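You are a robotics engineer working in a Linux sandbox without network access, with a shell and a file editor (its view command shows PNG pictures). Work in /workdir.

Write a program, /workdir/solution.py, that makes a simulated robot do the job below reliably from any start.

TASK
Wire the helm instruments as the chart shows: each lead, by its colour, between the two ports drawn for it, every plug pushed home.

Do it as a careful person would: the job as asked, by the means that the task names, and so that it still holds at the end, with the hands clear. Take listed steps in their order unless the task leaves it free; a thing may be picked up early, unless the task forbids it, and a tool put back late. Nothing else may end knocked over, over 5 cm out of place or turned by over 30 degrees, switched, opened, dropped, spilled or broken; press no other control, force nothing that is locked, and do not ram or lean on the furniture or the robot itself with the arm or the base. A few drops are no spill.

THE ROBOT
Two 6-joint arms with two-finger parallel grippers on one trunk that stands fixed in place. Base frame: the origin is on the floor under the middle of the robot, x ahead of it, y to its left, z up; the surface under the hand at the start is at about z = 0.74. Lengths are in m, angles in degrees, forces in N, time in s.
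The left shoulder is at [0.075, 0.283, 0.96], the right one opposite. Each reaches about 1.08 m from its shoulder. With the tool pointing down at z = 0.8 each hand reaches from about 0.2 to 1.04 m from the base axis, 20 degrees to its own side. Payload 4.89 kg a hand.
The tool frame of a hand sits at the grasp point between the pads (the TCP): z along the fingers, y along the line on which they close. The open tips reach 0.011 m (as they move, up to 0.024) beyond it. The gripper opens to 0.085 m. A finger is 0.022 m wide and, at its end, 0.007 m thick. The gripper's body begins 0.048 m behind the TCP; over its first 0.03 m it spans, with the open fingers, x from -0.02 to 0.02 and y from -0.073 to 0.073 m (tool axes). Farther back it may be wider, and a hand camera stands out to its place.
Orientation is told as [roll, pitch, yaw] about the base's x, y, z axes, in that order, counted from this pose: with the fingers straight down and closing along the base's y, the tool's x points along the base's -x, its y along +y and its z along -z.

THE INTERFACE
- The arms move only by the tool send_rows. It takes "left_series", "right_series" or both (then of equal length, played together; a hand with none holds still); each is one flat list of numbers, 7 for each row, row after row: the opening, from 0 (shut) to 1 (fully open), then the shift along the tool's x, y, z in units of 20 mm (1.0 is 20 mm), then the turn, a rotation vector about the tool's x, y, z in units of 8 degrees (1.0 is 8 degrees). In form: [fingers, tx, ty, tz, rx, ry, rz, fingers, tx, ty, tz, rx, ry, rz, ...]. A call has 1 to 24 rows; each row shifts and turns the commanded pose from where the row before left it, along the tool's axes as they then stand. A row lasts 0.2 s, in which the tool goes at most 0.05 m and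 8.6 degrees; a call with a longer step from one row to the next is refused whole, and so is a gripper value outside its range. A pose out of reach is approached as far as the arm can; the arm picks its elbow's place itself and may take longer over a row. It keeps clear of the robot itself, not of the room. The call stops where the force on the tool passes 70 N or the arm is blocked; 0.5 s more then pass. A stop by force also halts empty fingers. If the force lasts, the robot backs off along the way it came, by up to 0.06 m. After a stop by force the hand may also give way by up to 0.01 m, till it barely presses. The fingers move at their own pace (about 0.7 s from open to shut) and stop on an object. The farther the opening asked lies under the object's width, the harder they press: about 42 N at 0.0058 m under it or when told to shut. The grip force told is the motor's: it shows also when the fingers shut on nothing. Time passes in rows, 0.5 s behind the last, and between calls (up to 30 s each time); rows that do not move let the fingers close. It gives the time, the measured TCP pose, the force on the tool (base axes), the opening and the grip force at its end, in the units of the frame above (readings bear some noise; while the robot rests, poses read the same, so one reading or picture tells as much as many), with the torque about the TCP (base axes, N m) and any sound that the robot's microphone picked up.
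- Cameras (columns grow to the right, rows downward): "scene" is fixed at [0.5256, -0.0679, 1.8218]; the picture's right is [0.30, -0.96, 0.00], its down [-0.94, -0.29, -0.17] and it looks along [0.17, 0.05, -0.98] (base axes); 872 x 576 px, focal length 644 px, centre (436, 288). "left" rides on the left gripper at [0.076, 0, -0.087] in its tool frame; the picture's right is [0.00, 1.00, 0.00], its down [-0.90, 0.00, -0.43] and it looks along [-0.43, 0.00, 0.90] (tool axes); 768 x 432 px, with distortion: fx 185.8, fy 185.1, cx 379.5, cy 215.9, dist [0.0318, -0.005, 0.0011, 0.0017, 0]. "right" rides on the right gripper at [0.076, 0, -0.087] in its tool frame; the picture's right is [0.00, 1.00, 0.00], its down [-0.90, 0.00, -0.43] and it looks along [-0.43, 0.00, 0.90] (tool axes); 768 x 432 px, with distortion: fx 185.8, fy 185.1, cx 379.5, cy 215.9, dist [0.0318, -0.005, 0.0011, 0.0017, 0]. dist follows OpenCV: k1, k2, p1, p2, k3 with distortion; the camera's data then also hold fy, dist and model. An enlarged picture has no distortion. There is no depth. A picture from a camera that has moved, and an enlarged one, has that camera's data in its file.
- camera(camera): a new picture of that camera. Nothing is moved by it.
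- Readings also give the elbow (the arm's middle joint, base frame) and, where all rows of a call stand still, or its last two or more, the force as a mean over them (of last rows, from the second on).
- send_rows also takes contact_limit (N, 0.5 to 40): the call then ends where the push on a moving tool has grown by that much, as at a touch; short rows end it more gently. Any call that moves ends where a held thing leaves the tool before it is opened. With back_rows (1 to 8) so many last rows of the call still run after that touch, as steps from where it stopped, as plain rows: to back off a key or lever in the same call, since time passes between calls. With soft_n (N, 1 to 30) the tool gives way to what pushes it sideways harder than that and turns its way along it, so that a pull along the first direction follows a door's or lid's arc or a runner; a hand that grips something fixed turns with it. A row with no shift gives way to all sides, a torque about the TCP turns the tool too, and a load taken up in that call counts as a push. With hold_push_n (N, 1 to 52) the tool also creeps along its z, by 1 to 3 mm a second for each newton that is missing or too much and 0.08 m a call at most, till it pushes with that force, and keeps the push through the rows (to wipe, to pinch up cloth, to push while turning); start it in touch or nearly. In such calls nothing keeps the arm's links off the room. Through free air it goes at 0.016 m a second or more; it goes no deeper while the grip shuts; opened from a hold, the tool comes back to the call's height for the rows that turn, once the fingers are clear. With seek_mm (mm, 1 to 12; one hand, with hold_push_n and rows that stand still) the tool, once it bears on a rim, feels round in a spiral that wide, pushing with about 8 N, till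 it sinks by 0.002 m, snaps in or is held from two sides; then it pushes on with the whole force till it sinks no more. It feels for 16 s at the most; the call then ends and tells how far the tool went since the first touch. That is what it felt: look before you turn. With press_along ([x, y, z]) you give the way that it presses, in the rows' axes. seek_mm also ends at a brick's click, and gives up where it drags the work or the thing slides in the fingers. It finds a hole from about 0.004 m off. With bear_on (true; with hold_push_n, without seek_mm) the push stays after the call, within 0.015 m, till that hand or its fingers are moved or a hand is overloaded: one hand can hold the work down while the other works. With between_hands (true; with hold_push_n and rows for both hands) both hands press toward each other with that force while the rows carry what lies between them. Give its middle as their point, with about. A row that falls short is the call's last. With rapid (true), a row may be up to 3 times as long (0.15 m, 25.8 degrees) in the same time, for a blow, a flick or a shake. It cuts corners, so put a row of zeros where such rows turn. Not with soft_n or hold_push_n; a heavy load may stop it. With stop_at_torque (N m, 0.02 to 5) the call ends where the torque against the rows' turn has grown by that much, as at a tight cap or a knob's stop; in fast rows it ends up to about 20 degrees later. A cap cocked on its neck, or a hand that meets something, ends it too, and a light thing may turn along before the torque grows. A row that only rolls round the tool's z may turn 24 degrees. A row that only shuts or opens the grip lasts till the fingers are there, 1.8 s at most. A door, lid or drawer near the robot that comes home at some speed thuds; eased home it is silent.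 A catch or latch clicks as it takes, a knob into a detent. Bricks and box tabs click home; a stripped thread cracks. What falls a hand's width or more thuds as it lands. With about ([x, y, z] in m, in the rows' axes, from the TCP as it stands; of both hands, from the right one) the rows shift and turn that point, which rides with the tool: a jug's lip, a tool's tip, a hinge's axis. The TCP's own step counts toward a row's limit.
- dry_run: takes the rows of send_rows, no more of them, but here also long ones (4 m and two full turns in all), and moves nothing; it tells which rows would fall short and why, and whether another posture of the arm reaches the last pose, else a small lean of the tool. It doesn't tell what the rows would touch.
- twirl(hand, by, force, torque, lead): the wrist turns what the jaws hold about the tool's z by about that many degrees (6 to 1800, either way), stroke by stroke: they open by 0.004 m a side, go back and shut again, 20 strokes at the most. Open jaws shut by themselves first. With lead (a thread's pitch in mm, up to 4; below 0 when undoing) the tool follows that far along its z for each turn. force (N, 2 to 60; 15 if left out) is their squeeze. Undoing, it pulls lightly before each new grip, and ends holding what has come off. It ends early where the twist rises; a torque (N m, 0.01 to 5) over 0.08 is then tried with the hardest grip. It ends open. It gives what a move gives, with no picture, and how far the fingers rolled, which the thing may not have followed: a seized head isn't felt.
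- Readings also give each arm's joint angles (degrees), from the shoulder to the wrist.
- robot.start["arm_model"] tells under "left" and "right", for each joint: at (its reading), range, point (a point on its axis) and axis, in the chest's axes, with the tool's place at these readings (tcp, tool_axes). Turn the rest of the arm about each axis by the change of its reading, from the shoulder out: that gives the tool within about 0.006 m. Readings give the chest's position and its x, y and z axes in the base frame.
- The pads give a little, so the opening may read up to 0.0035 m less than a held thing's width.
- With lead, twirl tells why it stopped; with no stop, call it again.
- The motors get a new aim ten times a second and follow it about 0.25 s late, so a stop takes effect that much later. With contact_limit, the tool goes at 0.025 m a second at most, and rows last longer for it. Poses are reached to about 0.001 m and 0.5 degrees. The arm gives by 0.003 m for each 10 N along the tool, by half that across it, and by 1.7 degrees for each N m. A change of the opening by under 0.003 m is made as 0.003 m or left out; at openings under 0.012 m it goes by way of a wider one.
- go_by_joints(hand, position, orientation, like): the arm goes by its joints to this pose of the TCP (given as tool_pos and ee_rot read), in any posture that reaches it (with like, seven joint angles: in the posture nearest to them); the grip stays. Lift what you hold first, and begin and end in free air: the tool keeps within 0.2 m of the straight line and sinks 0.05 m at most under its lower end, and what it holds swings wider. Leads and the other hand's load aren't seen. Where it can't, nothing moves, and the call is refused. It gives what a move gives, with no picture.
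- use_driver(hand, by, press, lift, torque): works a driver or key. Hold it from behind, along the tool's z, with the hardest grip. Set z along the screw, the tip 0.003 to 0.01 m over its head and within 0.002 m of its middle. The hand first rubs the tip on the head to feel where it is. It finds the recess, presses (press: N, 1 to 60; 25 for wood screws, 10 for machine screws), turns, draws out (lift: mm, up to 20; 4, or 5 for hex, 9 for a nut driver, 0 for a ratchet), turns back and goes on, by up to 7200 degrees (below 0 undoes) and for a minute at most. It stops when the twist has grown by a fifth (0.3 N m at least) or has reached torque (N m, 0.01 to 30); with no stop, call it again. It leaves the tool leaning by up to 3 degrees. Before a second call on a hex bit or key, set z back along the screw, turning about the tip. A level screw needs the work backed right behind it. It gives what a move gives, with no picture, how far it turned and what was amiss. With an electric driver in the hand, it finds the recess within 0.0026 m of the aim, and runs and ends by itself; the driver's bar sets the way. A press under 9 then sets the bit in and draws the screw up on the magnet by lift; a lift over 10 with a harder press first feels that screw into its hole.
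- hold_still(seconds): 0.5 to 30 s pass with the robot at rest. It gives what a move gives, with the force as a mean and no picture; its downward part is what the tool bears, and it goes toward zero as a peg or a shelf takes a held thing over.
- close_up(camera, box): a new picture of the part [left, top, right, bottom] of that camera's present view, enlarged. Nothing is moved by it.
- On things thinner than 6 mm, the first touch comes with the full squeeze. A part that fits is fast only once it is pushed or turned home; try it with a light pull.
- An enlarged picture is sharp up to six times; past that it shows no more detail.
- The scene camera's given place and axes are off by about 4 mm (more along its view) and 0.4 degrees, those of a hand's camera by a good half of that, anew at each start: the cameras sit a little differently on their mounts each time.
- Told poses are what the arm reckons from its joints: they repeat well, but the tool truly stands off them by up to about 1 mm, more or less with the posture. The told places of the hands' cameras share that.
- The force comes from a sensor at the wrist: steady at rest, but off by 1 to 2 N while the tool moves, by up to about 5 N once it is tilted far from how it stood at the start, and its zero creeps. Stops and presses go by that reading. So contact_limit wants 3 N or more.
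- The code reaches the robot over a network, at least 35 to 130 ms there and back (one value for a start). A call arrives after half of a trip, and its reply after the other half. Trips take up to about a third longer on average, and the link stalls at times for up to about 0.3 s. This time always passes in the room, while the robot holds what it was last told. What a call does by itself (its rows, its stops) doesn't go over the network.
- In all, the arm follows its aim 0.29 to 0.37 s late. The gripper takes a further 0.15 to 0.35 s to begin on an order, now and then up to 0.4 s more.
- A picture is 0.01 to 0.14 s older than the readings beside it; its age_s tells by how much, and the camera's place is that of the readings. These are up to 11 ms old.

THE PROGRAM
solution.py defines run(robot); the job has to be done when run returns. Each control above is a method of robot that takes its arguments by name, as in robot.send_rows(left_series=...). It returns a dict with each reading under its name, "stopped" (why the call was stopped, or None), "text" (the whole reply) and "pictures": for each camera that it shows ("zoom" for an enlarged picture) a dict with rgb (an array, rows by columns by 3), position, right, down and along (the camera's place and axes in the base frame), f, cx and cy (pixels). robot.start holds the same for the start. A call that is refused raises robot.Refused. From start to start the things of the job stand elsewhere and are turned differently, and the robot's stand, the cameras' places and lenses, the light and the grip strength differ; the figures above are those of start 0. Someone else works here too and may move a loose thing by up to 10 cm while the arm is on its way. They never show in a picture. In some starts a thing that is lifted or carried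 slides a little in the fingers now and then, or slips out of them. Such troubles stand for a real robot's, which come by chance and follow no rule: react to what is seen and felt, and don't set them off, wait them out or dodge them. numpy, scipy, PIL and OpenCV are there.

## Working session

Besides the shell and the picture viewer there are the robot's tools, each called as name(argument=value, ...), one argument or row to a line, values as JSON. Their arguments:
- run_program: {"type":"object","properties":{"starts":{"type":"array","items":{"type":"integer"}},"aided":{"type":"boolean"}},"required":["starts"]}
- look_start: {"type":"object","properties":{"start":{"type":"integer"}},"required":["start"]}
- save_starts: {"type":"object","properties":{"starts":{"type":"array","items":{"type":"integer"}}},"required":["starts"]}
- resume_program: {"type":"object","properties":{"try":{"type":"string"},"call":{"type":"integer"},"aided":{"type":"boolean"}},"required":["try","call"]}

Start 0 reads:
time_s: 0.0
left_tool_pos: [0.5711, 0.3399, 1.1143]
left_ee_rot: [0.0, 0.0, 0.0]
left_ft_force: [0.0, 0.0, 0.0]
left_wrist_torque: [0.0, 0.0, 0.0]
left_finger_gap: 0.0853
left_grip_force: 0.0
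left_joint angles: [-6.1, 1.2, 0.0, 93.0, 94.2, 90.0, -6.1]
left_elbow: [0.0699, 0.414, 1.3849]
right_tool_pos: [0.5398, -0.1516, 1.1494]
right_ee_rot: [0.0, 0.0, 0.0]
right_ft_force: [0.0, 0.0, 0.0]
right_wrist_torque: [0.0, 0.0, 0.0]
right_finger_gap: 0.0853
right_grip_force: 0.0
right_joint angles: [15.1, 5.5, 0.0, 83.2, 88.8, 90.0, 15.1]
right_elbow: [0.0982, -0.403, 1.3831]
chest position: [-0.0001, -0.0001, 0.96]
chest axes: [[1.0, 0.0, 0.0], [0.0, 1.0, 0.0], [0.0, 0.0, 1.0]]
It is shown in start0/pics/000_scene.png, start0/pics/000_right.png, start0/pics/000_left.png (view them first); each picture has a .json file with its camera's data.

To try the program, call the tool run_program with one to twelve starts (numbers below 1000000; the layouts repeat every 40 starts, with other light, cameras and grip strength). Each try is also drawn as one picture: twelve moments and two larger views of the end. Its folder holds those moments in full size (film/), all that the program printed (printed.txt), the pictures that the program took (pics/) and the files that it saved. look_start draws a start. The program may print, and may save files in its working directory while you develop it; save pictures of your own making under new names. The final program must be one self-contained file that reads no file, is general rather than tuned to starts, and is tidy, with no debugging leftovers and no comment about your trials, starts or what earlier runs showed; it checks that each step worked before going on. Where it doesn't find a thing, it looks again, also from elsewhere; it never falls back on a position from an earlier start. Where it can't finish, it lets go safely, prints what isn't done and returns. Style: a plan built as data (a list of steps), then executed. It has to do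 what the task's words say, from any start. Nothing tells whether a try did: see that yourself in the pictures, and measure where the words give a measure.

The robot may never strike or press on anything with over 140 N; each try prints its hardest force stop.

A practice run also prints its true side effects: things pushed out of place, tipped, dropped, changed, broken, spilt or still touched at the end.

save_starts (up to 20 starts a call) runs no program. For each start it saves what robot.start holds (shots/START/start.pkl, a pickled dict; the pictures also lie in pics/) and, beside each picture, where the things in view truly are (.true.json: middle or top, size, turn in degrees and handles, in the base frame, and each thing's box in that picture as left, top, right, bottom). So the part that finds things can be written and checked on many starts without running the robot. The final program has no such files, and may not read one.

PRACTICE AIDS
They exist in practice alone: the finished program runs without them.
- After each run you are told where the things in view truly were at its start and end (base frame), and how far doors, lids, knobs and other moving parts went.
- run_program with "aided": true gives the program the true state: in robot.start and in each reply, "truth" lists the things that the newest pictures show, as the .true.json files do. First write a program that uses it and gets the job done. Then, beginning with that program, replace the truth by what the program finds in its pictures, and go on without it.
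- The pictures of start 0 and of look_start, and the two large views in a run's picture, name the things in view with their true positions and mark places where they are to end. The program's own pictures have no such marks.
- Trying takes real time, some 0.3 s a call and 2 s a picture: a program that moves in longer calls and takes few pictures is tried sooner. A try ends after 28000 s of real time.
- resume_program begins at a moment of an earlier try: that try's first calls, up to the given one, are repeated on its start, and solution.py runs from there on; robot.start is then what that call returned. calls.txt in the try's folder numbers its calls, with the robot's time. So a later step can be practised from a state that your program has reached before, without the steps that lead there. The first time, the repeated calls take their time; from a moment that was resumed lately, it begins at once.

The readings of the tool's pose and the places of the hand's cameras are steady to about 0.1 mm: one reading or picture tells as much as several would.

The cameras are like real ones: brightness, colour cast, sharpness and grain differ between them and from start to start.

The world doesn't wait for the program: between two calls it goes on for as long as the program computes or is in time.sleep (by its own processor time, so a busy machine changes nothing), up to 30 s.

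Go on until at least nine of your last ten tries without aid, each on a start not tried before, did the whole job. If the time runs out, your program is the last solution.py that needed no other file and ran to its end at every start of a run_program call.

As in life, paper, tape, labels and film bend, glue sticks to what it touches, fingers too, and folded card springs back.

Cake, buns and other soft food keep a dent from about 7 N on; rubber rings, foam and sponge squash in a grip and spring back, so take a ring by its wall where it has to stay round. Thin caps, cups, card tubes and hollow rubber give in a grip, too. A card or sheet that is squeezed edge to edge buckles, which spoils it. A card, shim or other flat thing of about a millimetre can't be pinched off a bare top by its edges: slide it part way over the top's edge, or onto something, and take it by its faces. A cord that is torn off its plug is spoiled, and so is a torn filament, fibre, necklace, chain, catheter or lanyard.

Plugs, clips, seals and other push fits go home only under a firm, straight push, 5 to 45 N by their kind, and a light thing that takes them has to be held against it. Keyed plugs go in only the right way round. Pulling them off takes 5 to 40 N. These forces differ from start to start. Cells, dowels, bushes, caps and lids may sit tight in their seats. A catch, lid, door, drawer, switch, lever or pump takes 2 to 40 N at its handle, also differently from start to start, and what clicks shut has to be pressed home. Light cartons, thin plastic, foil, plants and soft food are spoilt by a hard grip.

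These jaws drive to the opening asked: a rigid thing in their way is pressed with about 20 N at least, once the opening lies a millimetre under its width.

```bash
cd /workdir; ls -laR . | head -50; cat start0/pics/*.json; nproc; free -g; python3 -c "import cv2, scipy, numpy, sys; print(cv2.__version__, scipy.__version__, numpy.__version__, sys.version)"
```

```text
.:
total 16
drwxr-xr-x  4 agent agent 4096 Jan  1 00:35 .
drwxr-xr-x 22 root  root  4096 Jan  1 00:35 ..
drwxr-xr-x  2 agent agent 4096 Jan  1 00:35 pics
drwxr-xr-x  3 agent agent 4096 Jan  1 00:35 start0

./pics:
total 8
drwxr-xr-x 2 agent agent 4096 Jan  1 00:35 .
drwxr-xr-x 4 agent agent 4096 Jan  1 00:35 ..

./start0:
total 12
drwxr-xr-x 3 agent agent 4096 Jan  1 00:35 .
drwxr-xr-x 4 agent agent 4096 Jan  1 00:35 ..
drwxr-xr-x 2 agent agent 4096 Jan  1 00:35 pics

./start0/pics:
total 1916
drwxr-xr-x 2 agent agent   4096 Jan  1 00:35 .
drwxr-xr-x 3 agent agent   4096 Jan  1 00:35 ..
-rw-r--r-- 1 agent agent    267 Jan  1  1970 000_left.json
-rw-r--r-- 1 agent agent 538780 Jan  1  1970 000_left.png
-rw-r--r-- 1 agent agent    271 Jan  1  1970 000_right.json
-rw-r--r-- 1 agent agent 514759 Jan  1  1970 000_right.png
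-rw-r--r-- 1 agent agent    197 Jan  1  1970 000_scene.json
-rw-r--r-- 1 agent agent 882631 Jan  1  1970 000_scene.png
{"position": [0.4964, 0.3405, 1.2009], "right": [0.0001, 1.0, -0.0003], "down": [0.903, 0.0, 0.4297], "along": [0.4297, -0.0003, -0.903], "f": 185.8, "cx": 379.5, "cy": 215.9, "fy": 185.1, "dist": [0.0318, -0.005, 0.0011, 0.0017, 0], "model": "radial", "age_s": 0.03}{"position": [0.4642, -0.151, 1.2367], "right": [0.0005, 1.0, 0.0002], "down": [0.903, -0.0006, 0.4296], "along": [0.4296, -0.0001, -0.903], "f": 185.8, "cx": 379.5, "cy": 215.9, "fy": 185.1, "dist": [0.0318, -0.005, 0.0011, 0.0017, 0], "model": "radial", "age_s": 0.031}{"position": [0.5256, -0.0679, 1.8218], "right": [0.2951, -0.9555, 0.0], "down": [-0.9411, -0.2907, -0.1728], "along": [0.1651, 0.051, -0.985], "f": 644.4, "cx": 436.0, "cy": 288.0, "age_s": 0.047}2
               total        used        free      shared  buff/cache   available
Mem:               3           0           3           0           0           3
Swap:              0           0           0
4.12.0 1.16.1 2.3.5 3.13.15 (main, Aug  5 2026, 12:25:43) [GCC 15.3.0]
```

View /workdir/start0/pics/000_scene.png

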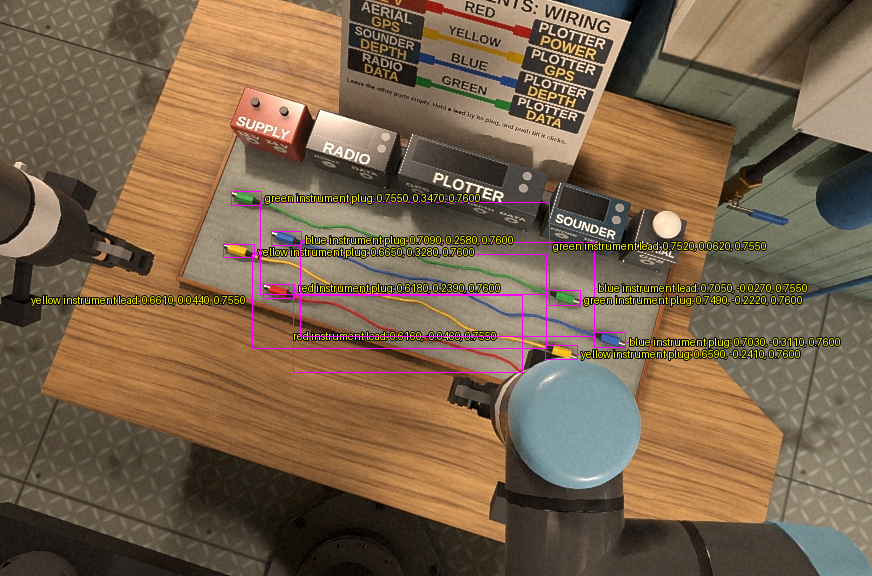

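View /workdir/start0/pics/000_right.png

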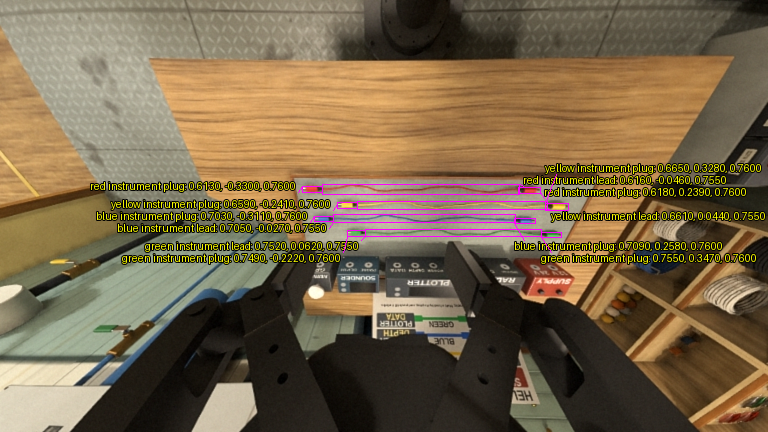

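View /workdir/start0/pics/000_left.png

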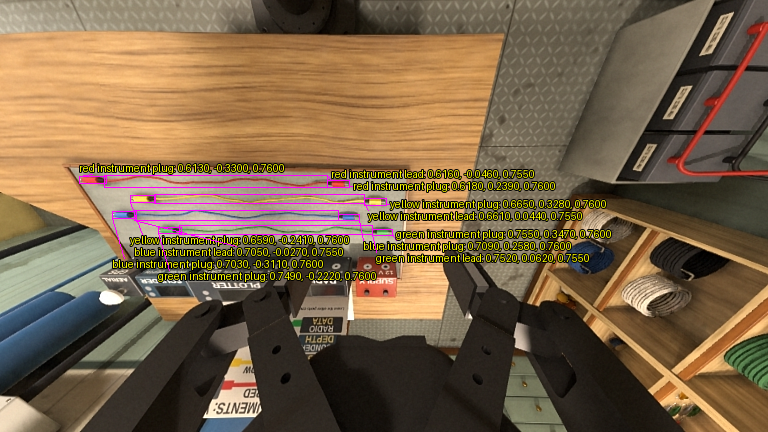

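save_starts(
  starts=[0,1,2,3,4,5,6,7,8,9,10,11,12,13,14,15,16,17,18,19],
)

```text
shots/0: start.pkl, pics/000_scene.true.json, pics/000_right.true.json, pics/000_left.true.json
shots/1: start.pkl, pics/000_scene.true.json, pics/000_right.true.json, pics/000_left.true.json
shots/2: start.pkl, pics/000_scene.true.json, pics/000_right.true.json, pics/000_left.true.json
shots/3: start.pkl, pics/000_scene.true.json, pics/000_right.true.json, pics/000_left.true.json
shots/4: start.pkl, pics/000_scene.true.json, pics/000_right.true.json, pics/000_left.true.json
shots/5: start.pkl, pics/000_scene.true.json, pics/000_right.true.json, pics/000_left.true.json
shots/6: start.pkl, pics/000_scene.true.json, pics/000_right.true.json, pics/000_left.true.json
shots/7: start.pkl, pics/000_scene.true.json, pics/000_right.true.json, pics/000_left.true.json
shots/8: start.pkl, pics/000_scene.true.json, pics/000_right.true.json, pics/000_left.true.json
shots/9: start.pkl, pics/000_scene.true.json, pics/000_right.true.json, pics/000_left.true.json
shots/10: start.pkl, pics/000_scene.true.json, pics/000_right.true.json, pics/000_left.true.json
shots/11: start.pkl, pics/000_scene.true.json, pics/000_right.true.json, pics/000_left.true.json
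shots/12: start.pkl, pics/000_scene.true.json, pics/000_right.true.json, pics/000_left.true.json
shots/13: start.pkl, pics/000_scene.true.json, pics/000_right.true.json, pics/000_left.true.json
shots/14: start.pkl, pics/000_scene.true.json, pics/000_right.true.json, pics/000_left.true.json
shots/15: start.pkl, pics/000_scene.true.json, pics/000_right.true.json, pics/000_left.true.json
shots/16: start.pkl, pics/000_scene.true.json, pics/000_right.true.json, pics/000_left.true.json
shots/17: start.pkl, pics/000_scene.true.json, pics/000_right.true.json, pics/000_left.true.json
shots/18: start.pkl, pics/000_scene.true.json, pics/000_right.true.json, pics/000_left.true.json
shots/19: start.pkl, pics/000_scene.true.json, pics/000_right.true.json, pics/000_left.true.json
```

```bash
cd /workdir; ls shots/0 shots/0/pics; cat shots/0/pics/000_scene.true.json; echo; python3 -c "
import pickle
s=pickle.load(open('shots/0/start.pkl','rb'))
for k,v in s.items():
    if k=='pictures':
        for c,p in v.items(): print(c,{a:(b if a!='rgb' else b.shape) for a,b in p.items()})
    else: print(k,repr(v))
"
```

```text
shots/0:
pics
start.pkl

shots/0/pics:
000_left.json
000_left.png
000_left.true.json
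000_right.json
000_right.png
000_right.true.json
000_scene.json
000_scene.png
000_scene.true.json
{"time_s": 0.0, "things": [{"name": "red instrument lead", "centre": [0.616, -0.046, 0.755], "corners": [[0.613, -0.306, 0.76], [0.618, 0.214, 0.76], [0.618, 0.214, 0.76], [0.613, -0.306, 0.76]], "top_z": 0.76, "box": [293, 295, 522, 372]}, {"name": "red instrument plug", "centre": [0.618, 0.239, 0.76], "size": [0.016, 0.016, 0.053], "yaw": 1.0, "tilt": 90, "foot_top_z": [0.751, 0.768], "box": [263, 284, 294, 298]}, {"name": "red instrument plug", "centre": [0.613, -0.33, 0.76], "size": [0.016, 0.016, 0.053], "yaw": 1.0, "tilt": 90, "foot_top_z": [0.751, 0.768]}, {"name": "yellow instrument lead", "centre": [0.661, 0.044, 0.755], "corners": [[0.659, -0.216, 0.76], [0.664, 0.304, 0.76], [0.664, 0.304, 0.76], [0.659, -0.216, 0.76]], "top_z": 0.76, "box": [252, 254, 546, 348]}, {"name": "yellow instrument plug", "centre": [0.665, 0.328, 0.76], "size": [0.016, 0.016, 0.053], "yaw": 0.0, "tilt": 90, "foot_top_z": [0.751, 0.768], "box": [223, 244, 254, 257]}, {"name": "yellow instrument plug", "centre": [0.659, -0.241, 0.76], "size": [0.016, 0.016, 0.053], "yaw": 0.0, "tilt": 90, "foot_top_z": [0.751, 0.768], "box": [545, 345, 577, 359]}, {"name": "blue instrument lead", "centre": [0.705, -0.027, 0.755], "corners": [[0.703, -0.287, 0.76], [0.708, 0.233, 0.76], [0.708, 0.233, 0.76], [0.703, -0.287, 0.76]], "top_z": 0.76, "box": [300, 242, 594, 336]}, {"name": "blue instrument plug", "centre": [0.709, 0.258, 0.76], "size": [0.016, 0.016, 0.053], "yaw": 0.0, "tilt": 90, "foot_top_z": [0.751, 0.768], "box": [271, 231, 301, 245]}, {"name": "blue instrument plug", "centre": [0.703, -0.311, 0.76], "size": [0.016, 0.016, 0.053], "yaw": 0.0, "tilt": 90, "foot_top_z": [0.751, 0.768], "box":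 [594, 332, 625, 347]}, {"name": "green instrument lead", "centre": [0.752, 0.062, 0.755], "corners": [[0.749, -0.197, 0.76], [0.755, 0.323, 0.76], [0.755, 0.323, 0.76], [0.749, -0.197, 0.76]], "top_z": 0.76, "box": [260, 202, 549, 294]}, {"name": "green instrument plug", "centre": [0.755, 0.347, 0.76], "size": [0.016, 0.016, 0.053], "yaw": 1.0, "tilt": 90, "foot_top_z": [0.751, 0.768], "box": [231, 191, 261, 205]}, {"name": "green instrument plug", "centre": [0.749, -0.222, 0.76], "size": [0.016, 0.016, 0.053], "yaw": 0.0, "tilt": 90, "foot_top_z": [0.751, 0.768], "box": [549, 290, 580, 305]}]}
stopped None
text 'time_s: 0.0\nleft_tool_pos: [0.5711, 0.3399, 1.1143]\nleft_ee_rot: [0.0, 0.0, 0.0]\nleft_ft_force: [0.0, 0.0, 0.0]\nleft_wrist_torque: [0.0, 0.0, 0.0]\nleft_finger_gap: 0.0853\nleft_grip_force: 0.0\nleft_joint angles: [-6.1, 1.2, 0.0, 93.0, 94.2, 90.0, -6.1]\nleft_elbow: [0.0699, 0.414, 1.3849]\nright_tool_pos: [0.5398, -0.1516, 1.1494]\nright_ee_rot: [0.0, 0.0, 0.0]\nright_ft_force: [0.0, 0.0, 0.0]\nright_wrist_torque: [0.0, 0.0, 0.0]\nright_finger_gap: 0.0853\nright_grip_force: 0.0\nright_joint angles: [15.1, 5.5, 0.0, 83.2, 88.8, 90.0, 15.1]\nright_elbow: [0.0982, -0.403, 1.3831]\nchest position: [-0.0001, -0.0001, 0.96]\nchest axes: [[1.0, 0.0, 0.0], [0.0, 1.0, 0.0], [0.0, 0.0, 1.0]]'
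time_s 0.0
left_tool_pos [0.5711, 0.3399, 1.1143]
left_ee_rot [0.0, 0.0, 0.0]
left_ft_force [0.0, 0.0, 0.0]
left_wrist_torque [0.0, 0.0, 0.0]
left_finger_gap 0.0853
left_grip_force 0.0
left_joint angles [-6.1, 1.2, 0.0, 93.0, 94.2, 90.0, -6.1]
left_elbow [0.0699, 0.414, 1.3849]
right_tool_pos [0.5398, -0.1516, 1.1494]
right_ee_rot [0.0, 0.0, 0.0]
right_ft_force [0.0, 0.0, 0.0]
right_wrist_torque [0.0, 0.0, 0.0]
right_finger_gap 0.0853
right_grip_force 0.0
right_joint angles [15.1, 5.5, 0.0, 83.2, 88.8, 90.0, 15.1]
right_elbow [0.0982, -0.403, 1.3831]
chest position [-0.0001, -0.0001, 0.96]
chest axes [[1.0, 0.0, 0.0], [0.0, 1.0, 0.0], [0.0, 0.0, 1.0]]
scene {'position': array([ 0.5256, -0.0679,  1.8218]), 'right': array([ 0.2951, -0.9555,  0.    ]), 'down': array([-0.9411, -0.2907, -0.1728]), 'along': array([ 0.1651,  0.051 , -0.985 ]), 'f': 644.4, 'cx': 436.0, 'cy': 288.0, 'age_s': 0.047, 'rgb': (576, 872, 3)}
right {'position': array([ 0.4642, -0.151 ,  1.2367]), 'right': array([5.e-04, 1.e+00, 2.e-04]), 'down': array([ 9.030e-01, -6.000e-04,  4.296e-01]), 'along': array([ 4.296e-01, -1.000e-04, -9.030e-01]), 'f': 185.8, 'cx': 379.5, 'cy': 215.9, 'fy': 185.1, 'dist': array([ 0.0318, -0.005 ,  0.0011,  0.0017,  0.    ]), 'model': 'radial', 'age_s': 0.031, 'rgb': (432, 768, 3)}
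left {'position': array([0.4964, 0.3405, 1.2009]), 'right': array([ 1.e-04,  1.e+00, -3.e-04]), 'down': array([0.903 , 0.    , 0.4297]), 'along': array([ 4.297e-01, -3.000e-04, -9.030e-01]), 'f': 185.8, 'cx': 379.5, 'cy': 215.9, 'fy': 185.1, 'dist': array([ 0.0318, -0.005 ,  0.0011,  0.0017,  0.    ]), 'model': 'radial', 'age_s': 0.03, 'rgb': (432, 768, 3)}
arm_model {'left': {'at': [-6.09, 1.19, 0.0, 93.03, 94.24, 89.99, -6.08], 'range': [[-170.0, 170.0], [-95.0, 112.0], [0.0, 0.0], [2.0, 164.0], [-66.0, 273.0], [-170.0, 170.0], [-175.0, 175.0]], 'point': [[0.06, 0.42, 0.0], [0.0746, 0.2828, 0.0], [0.0746, 0.2828, 0.0], [0.0696, 0.414, 0.4249], [0.4583, 0.4555, 0.396], [0.4718, 0.3292, 0.396], [0.5712, 0.3398, 0.2961]], 'axis': [[0.0, 0.0, -1.0], [-0.1061, 0.9944, 0.0], [0.0, 0.0, 0.0], [-0.1061, 0.9944, 0.0], [0.1061, -0.9944, 0.0], [0.9944, 0.1061, 0.0002], [-0.0003, 0.0001, 1.0]], 'slides': [False, False, False, False, False, False, False], 'tcp': [0.5713, 0.3398, 0.154], 'tool_axes': [[-1.0, -0.0002, -0.0003], [-0.0002, 1.0, -0.0001], [0.0003, -0.0001, -1.0]]}, 'right': {'at': [15.1, 5.54, 0.0, 83.23, 88.78, 89.99, 15.12], 'range': [[-170.0, 170.0], [-95.0, 112.0], [0.0, 0.0], [2.0, 164.0], [-66.0, 273.0], [-170.0, 170.0], [-175.0, 175.0]], 'point': [[0.06, -0.42, 0.0], [0.024, -0.2868, 0.0], [0.024, -0.2868, 0.0], [0.0978, -0.4025, 0.423], [0.4762, -0.3004, 0.4314], [0.4431, -0.1778, 0.4314], [0.5397, -0.1517, 0.3315]], 'axis': [[0.0, 0.0, 1.0], [-0.2606, 0.9655, 0.0], [0.0, 0.0, 0.0], [-0.2606, 0.9655, 0.0], [0.2606, -0.9655, 0.0], [-0.9655, -0.2606, -0.0002], [0.0001, 0.0002, -1.0]], 'slides': [False, False, False, False, False, False, False], 'tcp': [0.5397, -0.1517, 0.1894], 'tool_axes': [[-1.0, 0.0002, -0.0001], [0.0002, 1.0, 0.0002], [0.0001, 0.0002, -1.0]]}}
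```

View /workdir/shots/0/pics/000_scene.png

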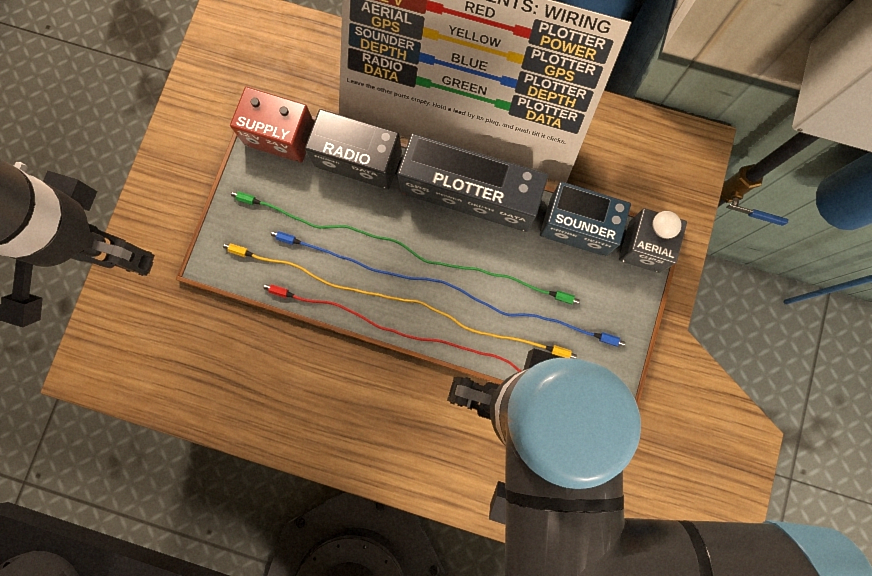

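```bash
cd /workdir; mkdir -p tmp; cat > mont.py <<'E'
import sys, cv2, numpy as np
def montage(files, out, cols, scale=1.0):
    ims=[cv2.imread(f) if isinstance(f,str) else f for f in files]
    ims=[cv2.resize(i,None,fx=scale,fy=scale,interpolation=cv2.INTER_AREA if scale<1 else cv2.INTER_CUBIC) for i in ims]
    h=max(i.shape[0] for i in ims); w=max(i.shape[1] for i in ims)
    rows=(len(ims)+cols-1)//cols
    M=np.zeros((rows*h,cols*w,3),np.uint8)
    for k,i in enumerate(ims):
        M[k//cols*h:k//cols*h+i.shape[0], k%cols*w:k%cols*w+i.shape[1]]=i
    cv2.imwrite(out,M)
if __name__=='__main__':
    montage(sys.argv[4:], sys.argv[1], int(sys.argv[2]), float(sys.argv[3]))
E
python3 mont.py tmp/m1.png 2 1 shots/{1,2,3,4,5,6}/pics/000_scene.png
python3 mont.py tmp/m2.png 2 1 shots/{7,8,9,10,11,12}/pics/000_scene.png
python3 mont.py tmp/m3.png 2 1 shots/{13,14,15,16,17,18}/pics/000_scene.png
```

```text
(no output)
```

View /workdir/tmp/m1.png

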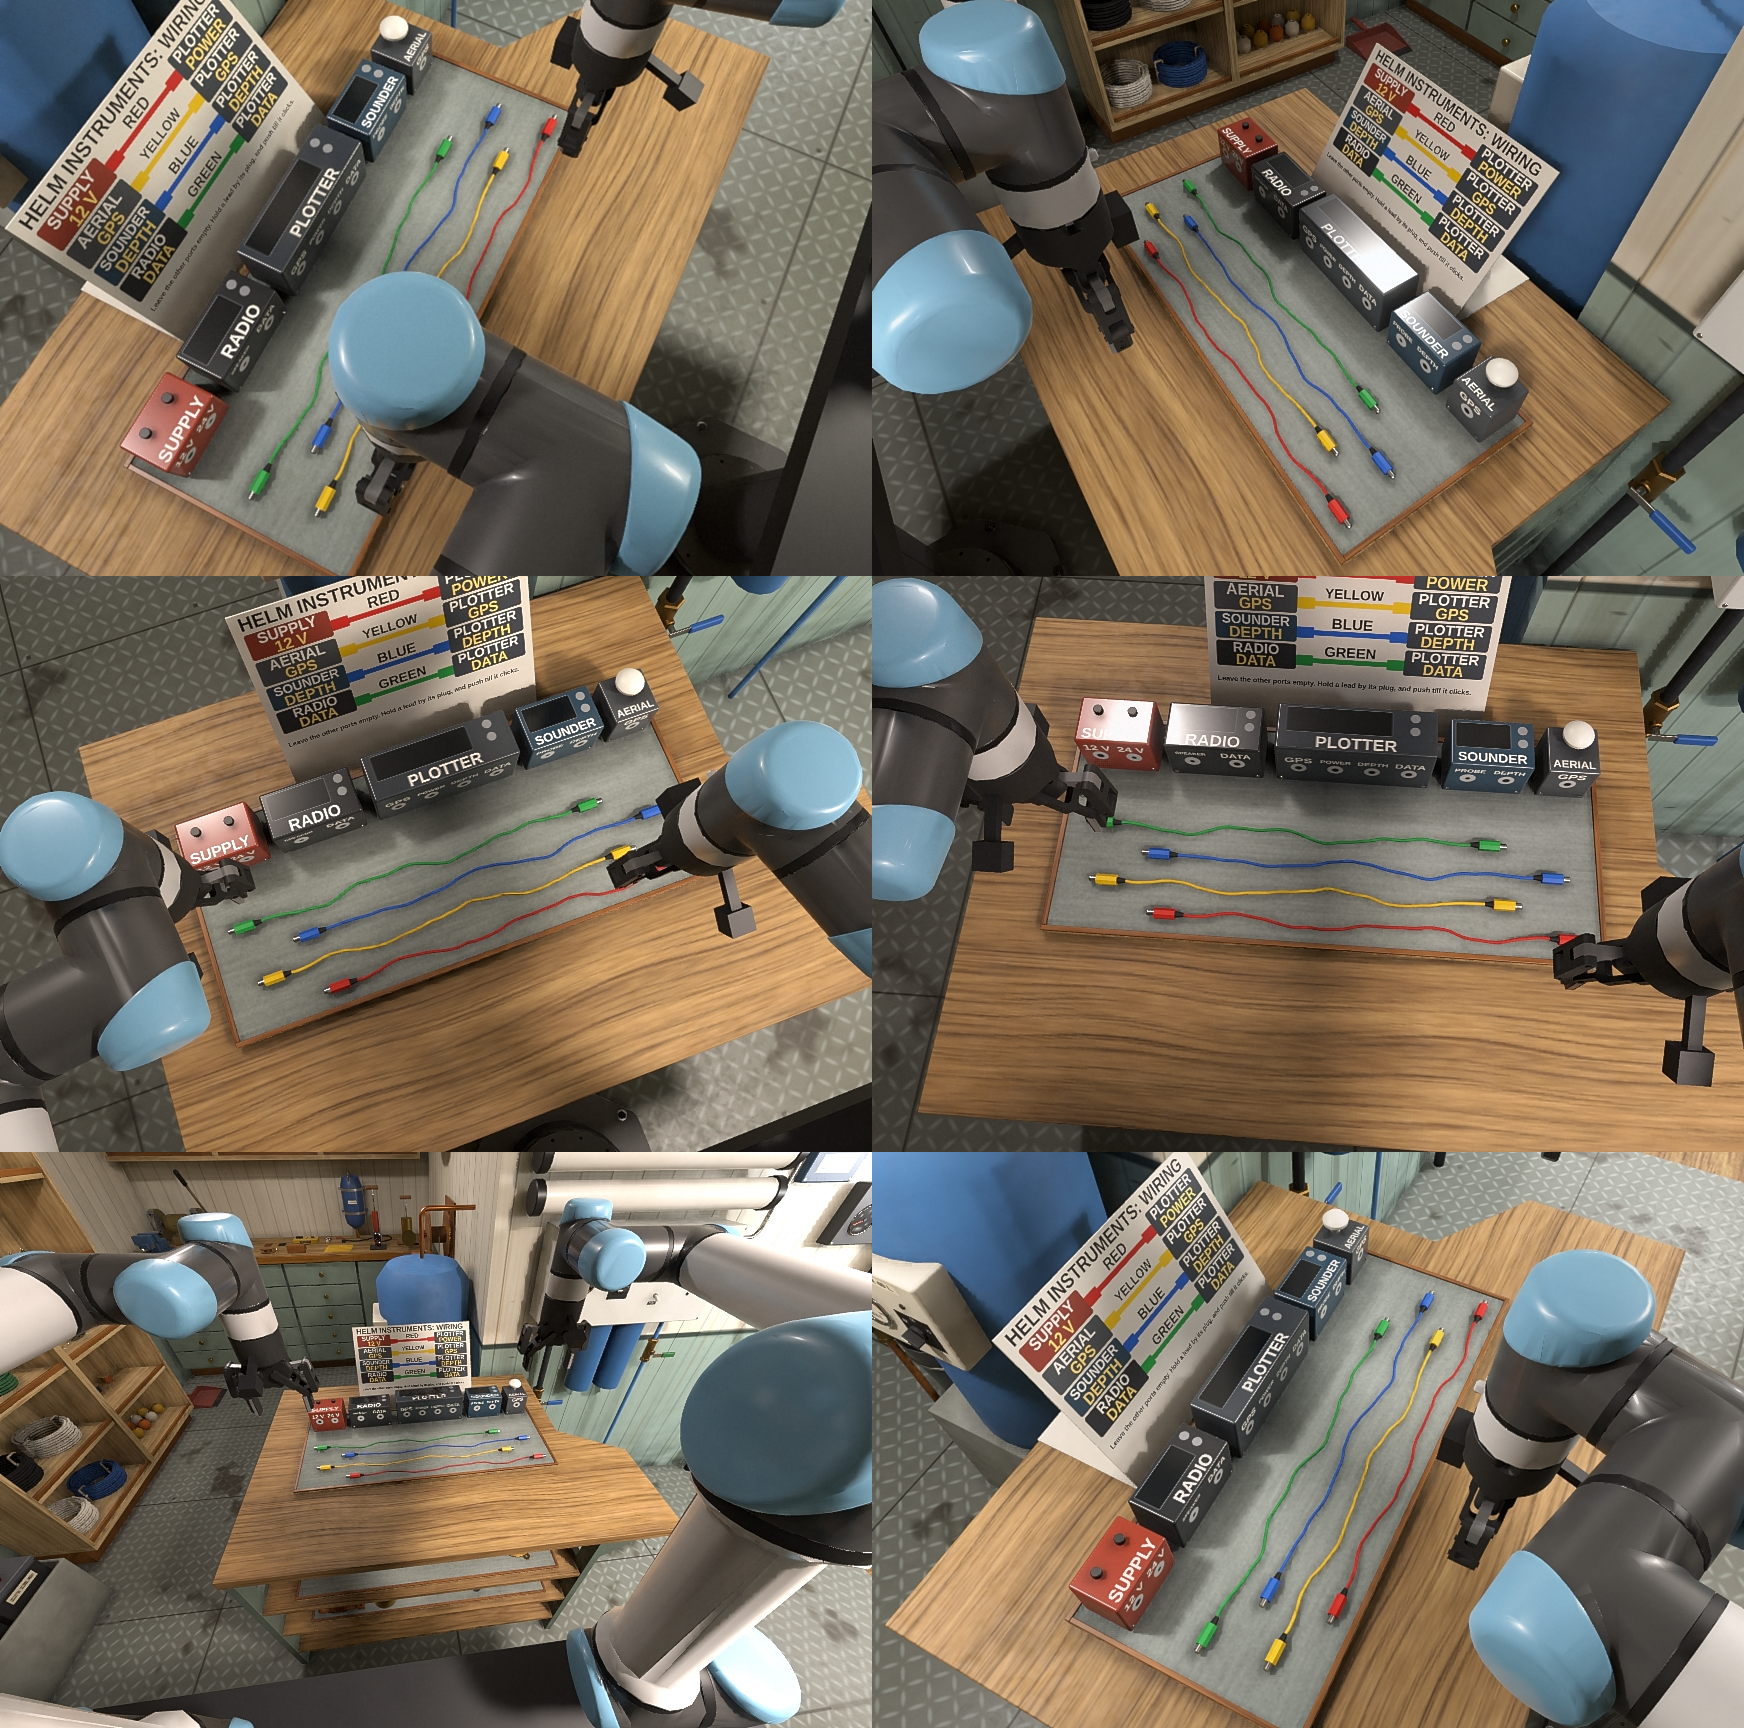

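View /workdir/tmp/m2.png

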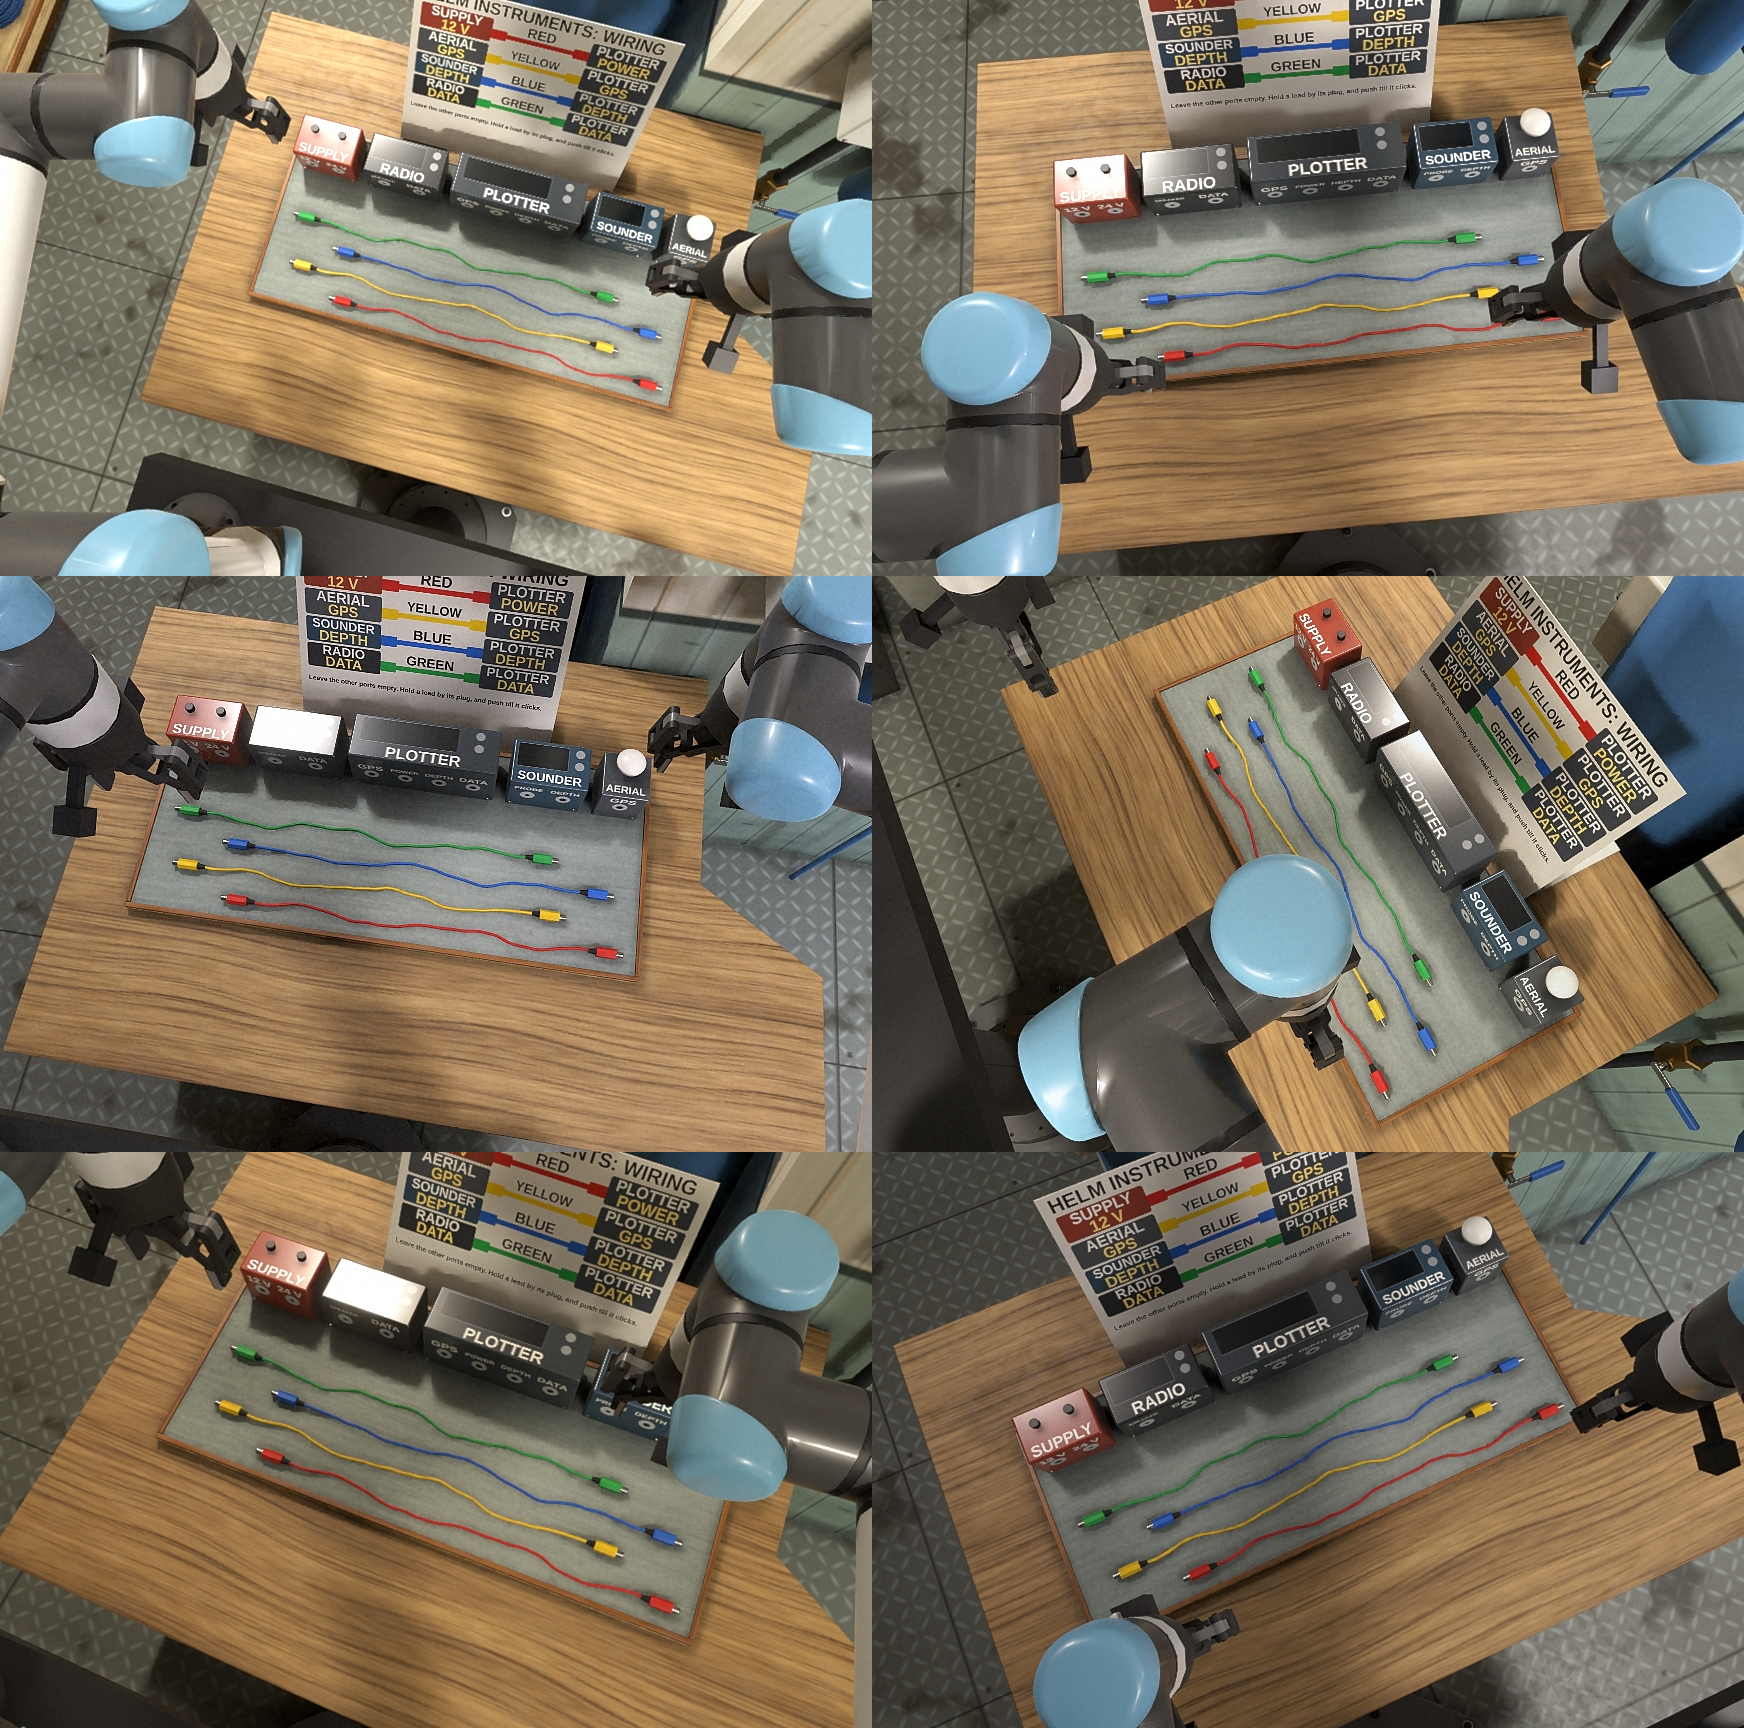

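View /workdir/tmp/m3.png

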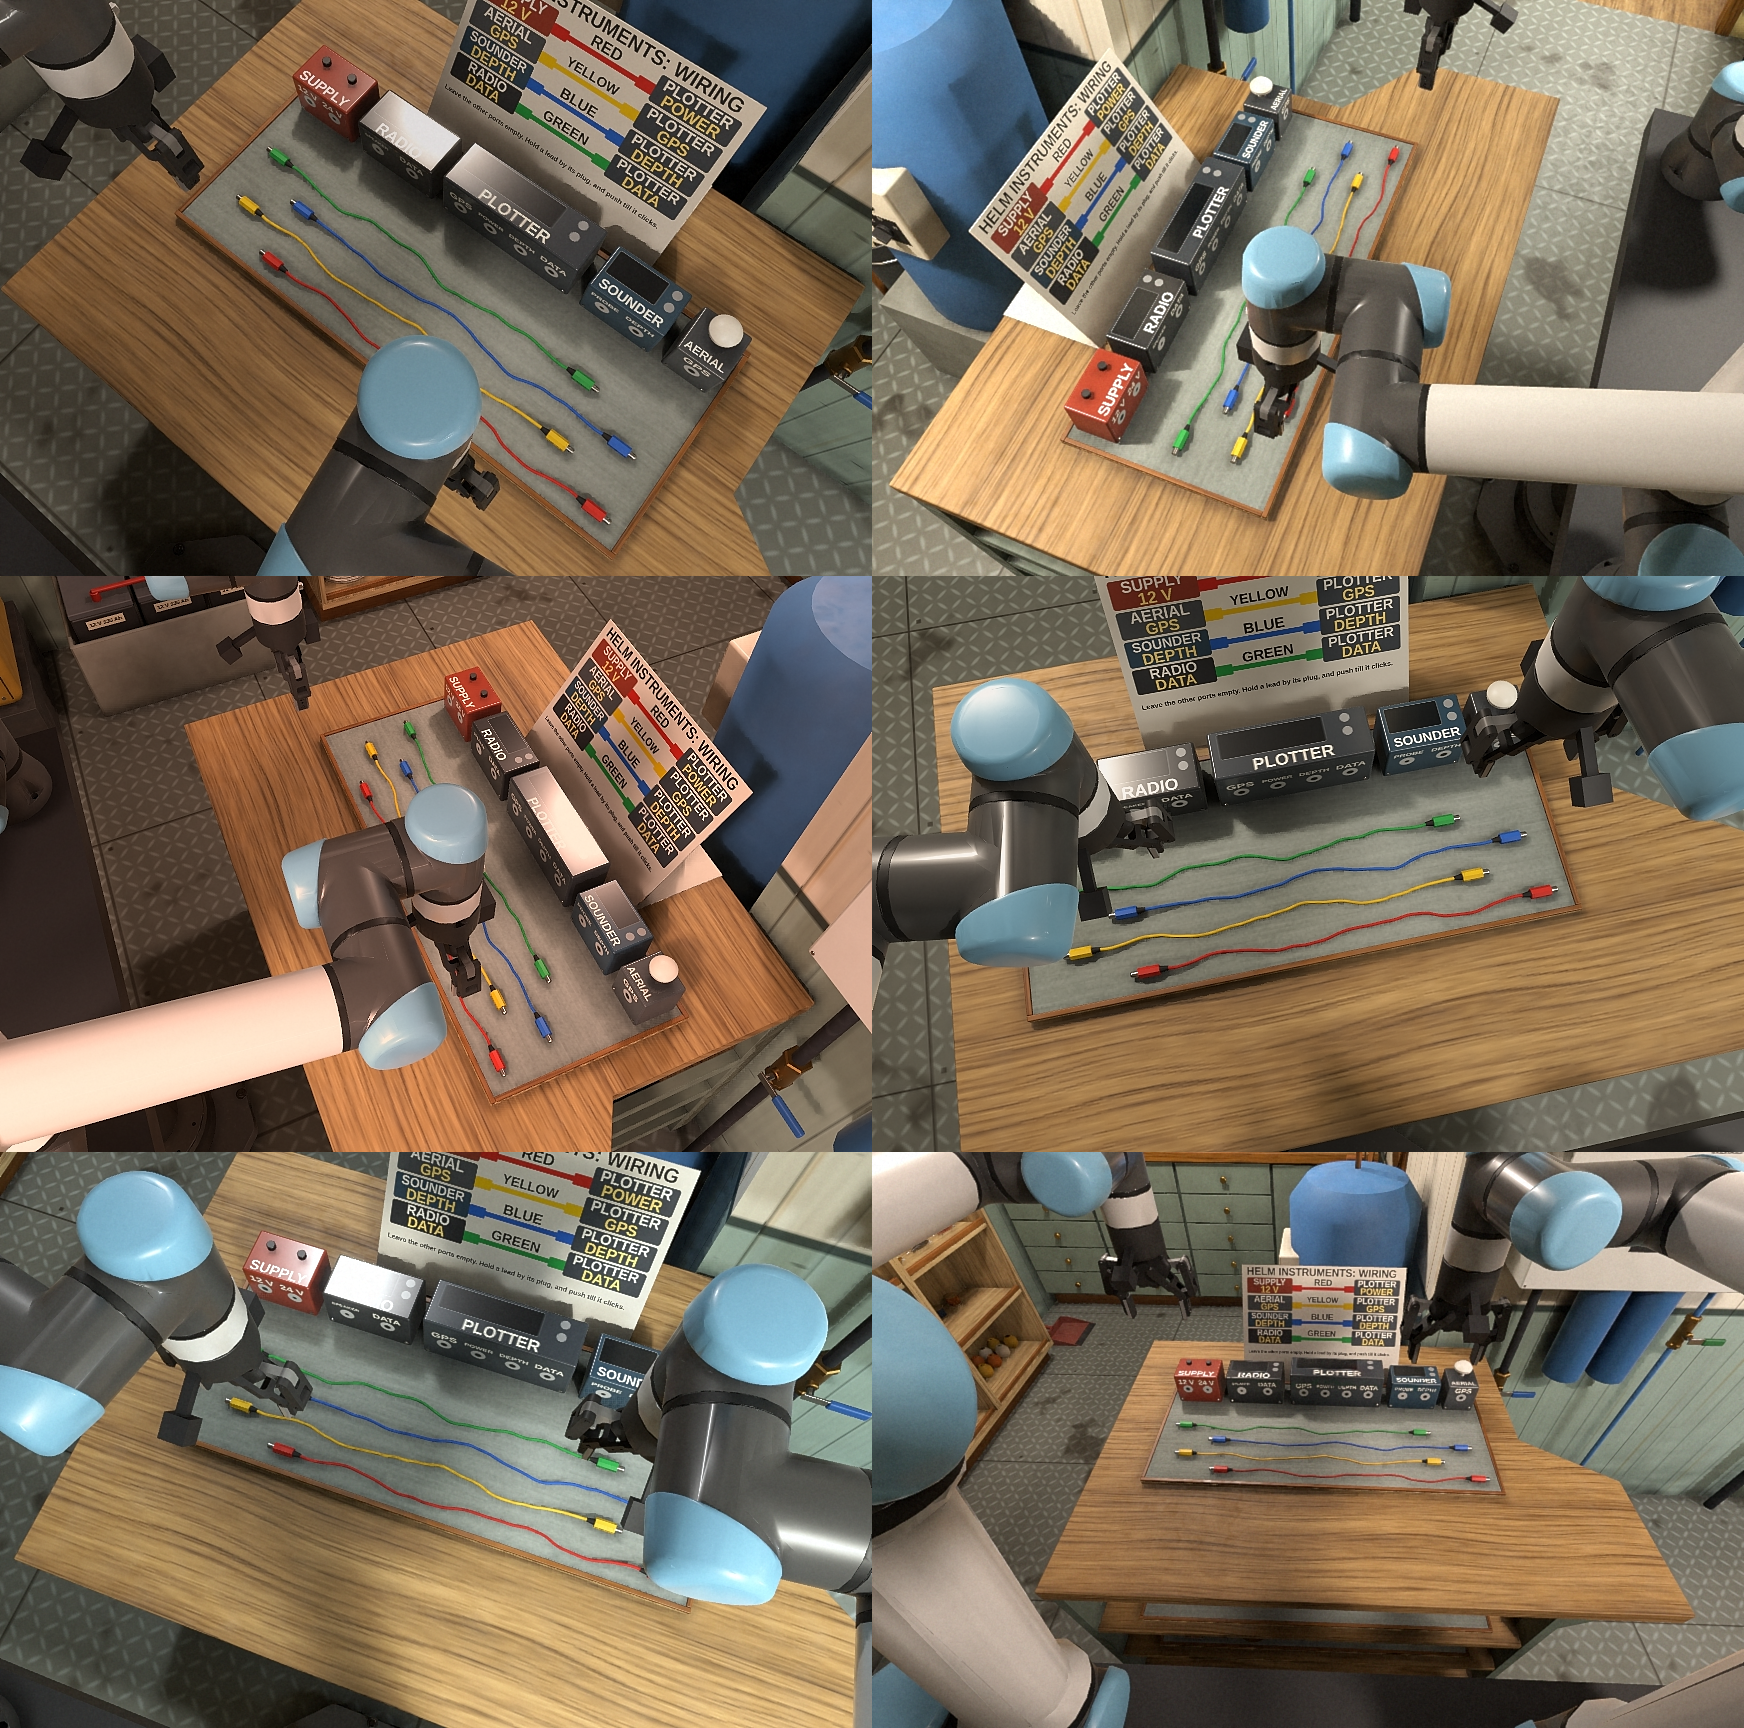

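save_starts(
  starts=[20,21,22,23,24,25,26,27,28,29,30,31,32,33,34,35,36,37,38,39],
)

```text
shots/20: start.pkl, pics/000_scene.true.json, pics/000_right.true.json, pics/000_left.true.json
shots/21: start.pkl, pics/000_scene.true.json, pics/000_right.true.json, pics/000_left.true.json
shots/22: start.pkl, pics/000_scene.true.json, pics/000_right.true.json, pics/000_left.true.json
shots/23: start.pkl, pics/000_scene.true.json, pics/000_right.true.json, pics/000_left.true.json
shots/24: start.pkl, pics/000_scene.true.json, pics/000_right.true.json, pics/000_left.true.json
shots/25: start.pkl, pics/000_scene.true.json, pics/000_right.true.json, pics/000_left.true.json
shots/26: start.pkl, pics/000_scene.true.json, pics/000_right.true.json, pics/000_left.true.json
shots/27: start.pkl, pics/000_scene.true.json, pics/000_right.true.json, pics/000_left.true.json
shots/28: start.pkl, pics/000_scene.true.json, pics/000_right.true.json, pics/000_left.true.json
shots/29: start.pkl, pics/000_scene.true.json, pics/000_right.true.json, pics/000_left.true.json
shots/30: start.pkl, pics/000_scene.true.json, pics/000_right.true.json, pics/000_left.true.json
shots/31: start.pkl, pics/000_scene.true.json, pics/000_right.true.json, pics/000_left.true.json
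shots/32: start.pkl, pics/000_scene.true.json, pics/000_right.true.json, pics/000_left.true.json
shots/33: start.pkl, pics/000_scene.true.json, pics/000_right.true.json, pics/000_left.true.json
shots/34: start.pkl, pics/000_scene.true.json, pics/000_right.true.json, pics/000_left.true.json
shots/35: start.pkl, pics/000_scene.true.json, pics/000_right.true.json, pics/000_left.true.json
shots/36: start.pkl, pics/000_scene.true.json, pics/000_right.true.json, pics/000_left.true.json
shots/37: start.pkl, pics/000_scene.true.json, pics/000_right.true.json, pics/000_left.true.json
shots/38: start.pkl, pics/000_scene.true.json, pics/000_right.true.json, pics/000_left.true.json
shots/39: start.pkl, pics/000_scene.true.json, pics/000_right.true.json, pics/000_left.true.json
```

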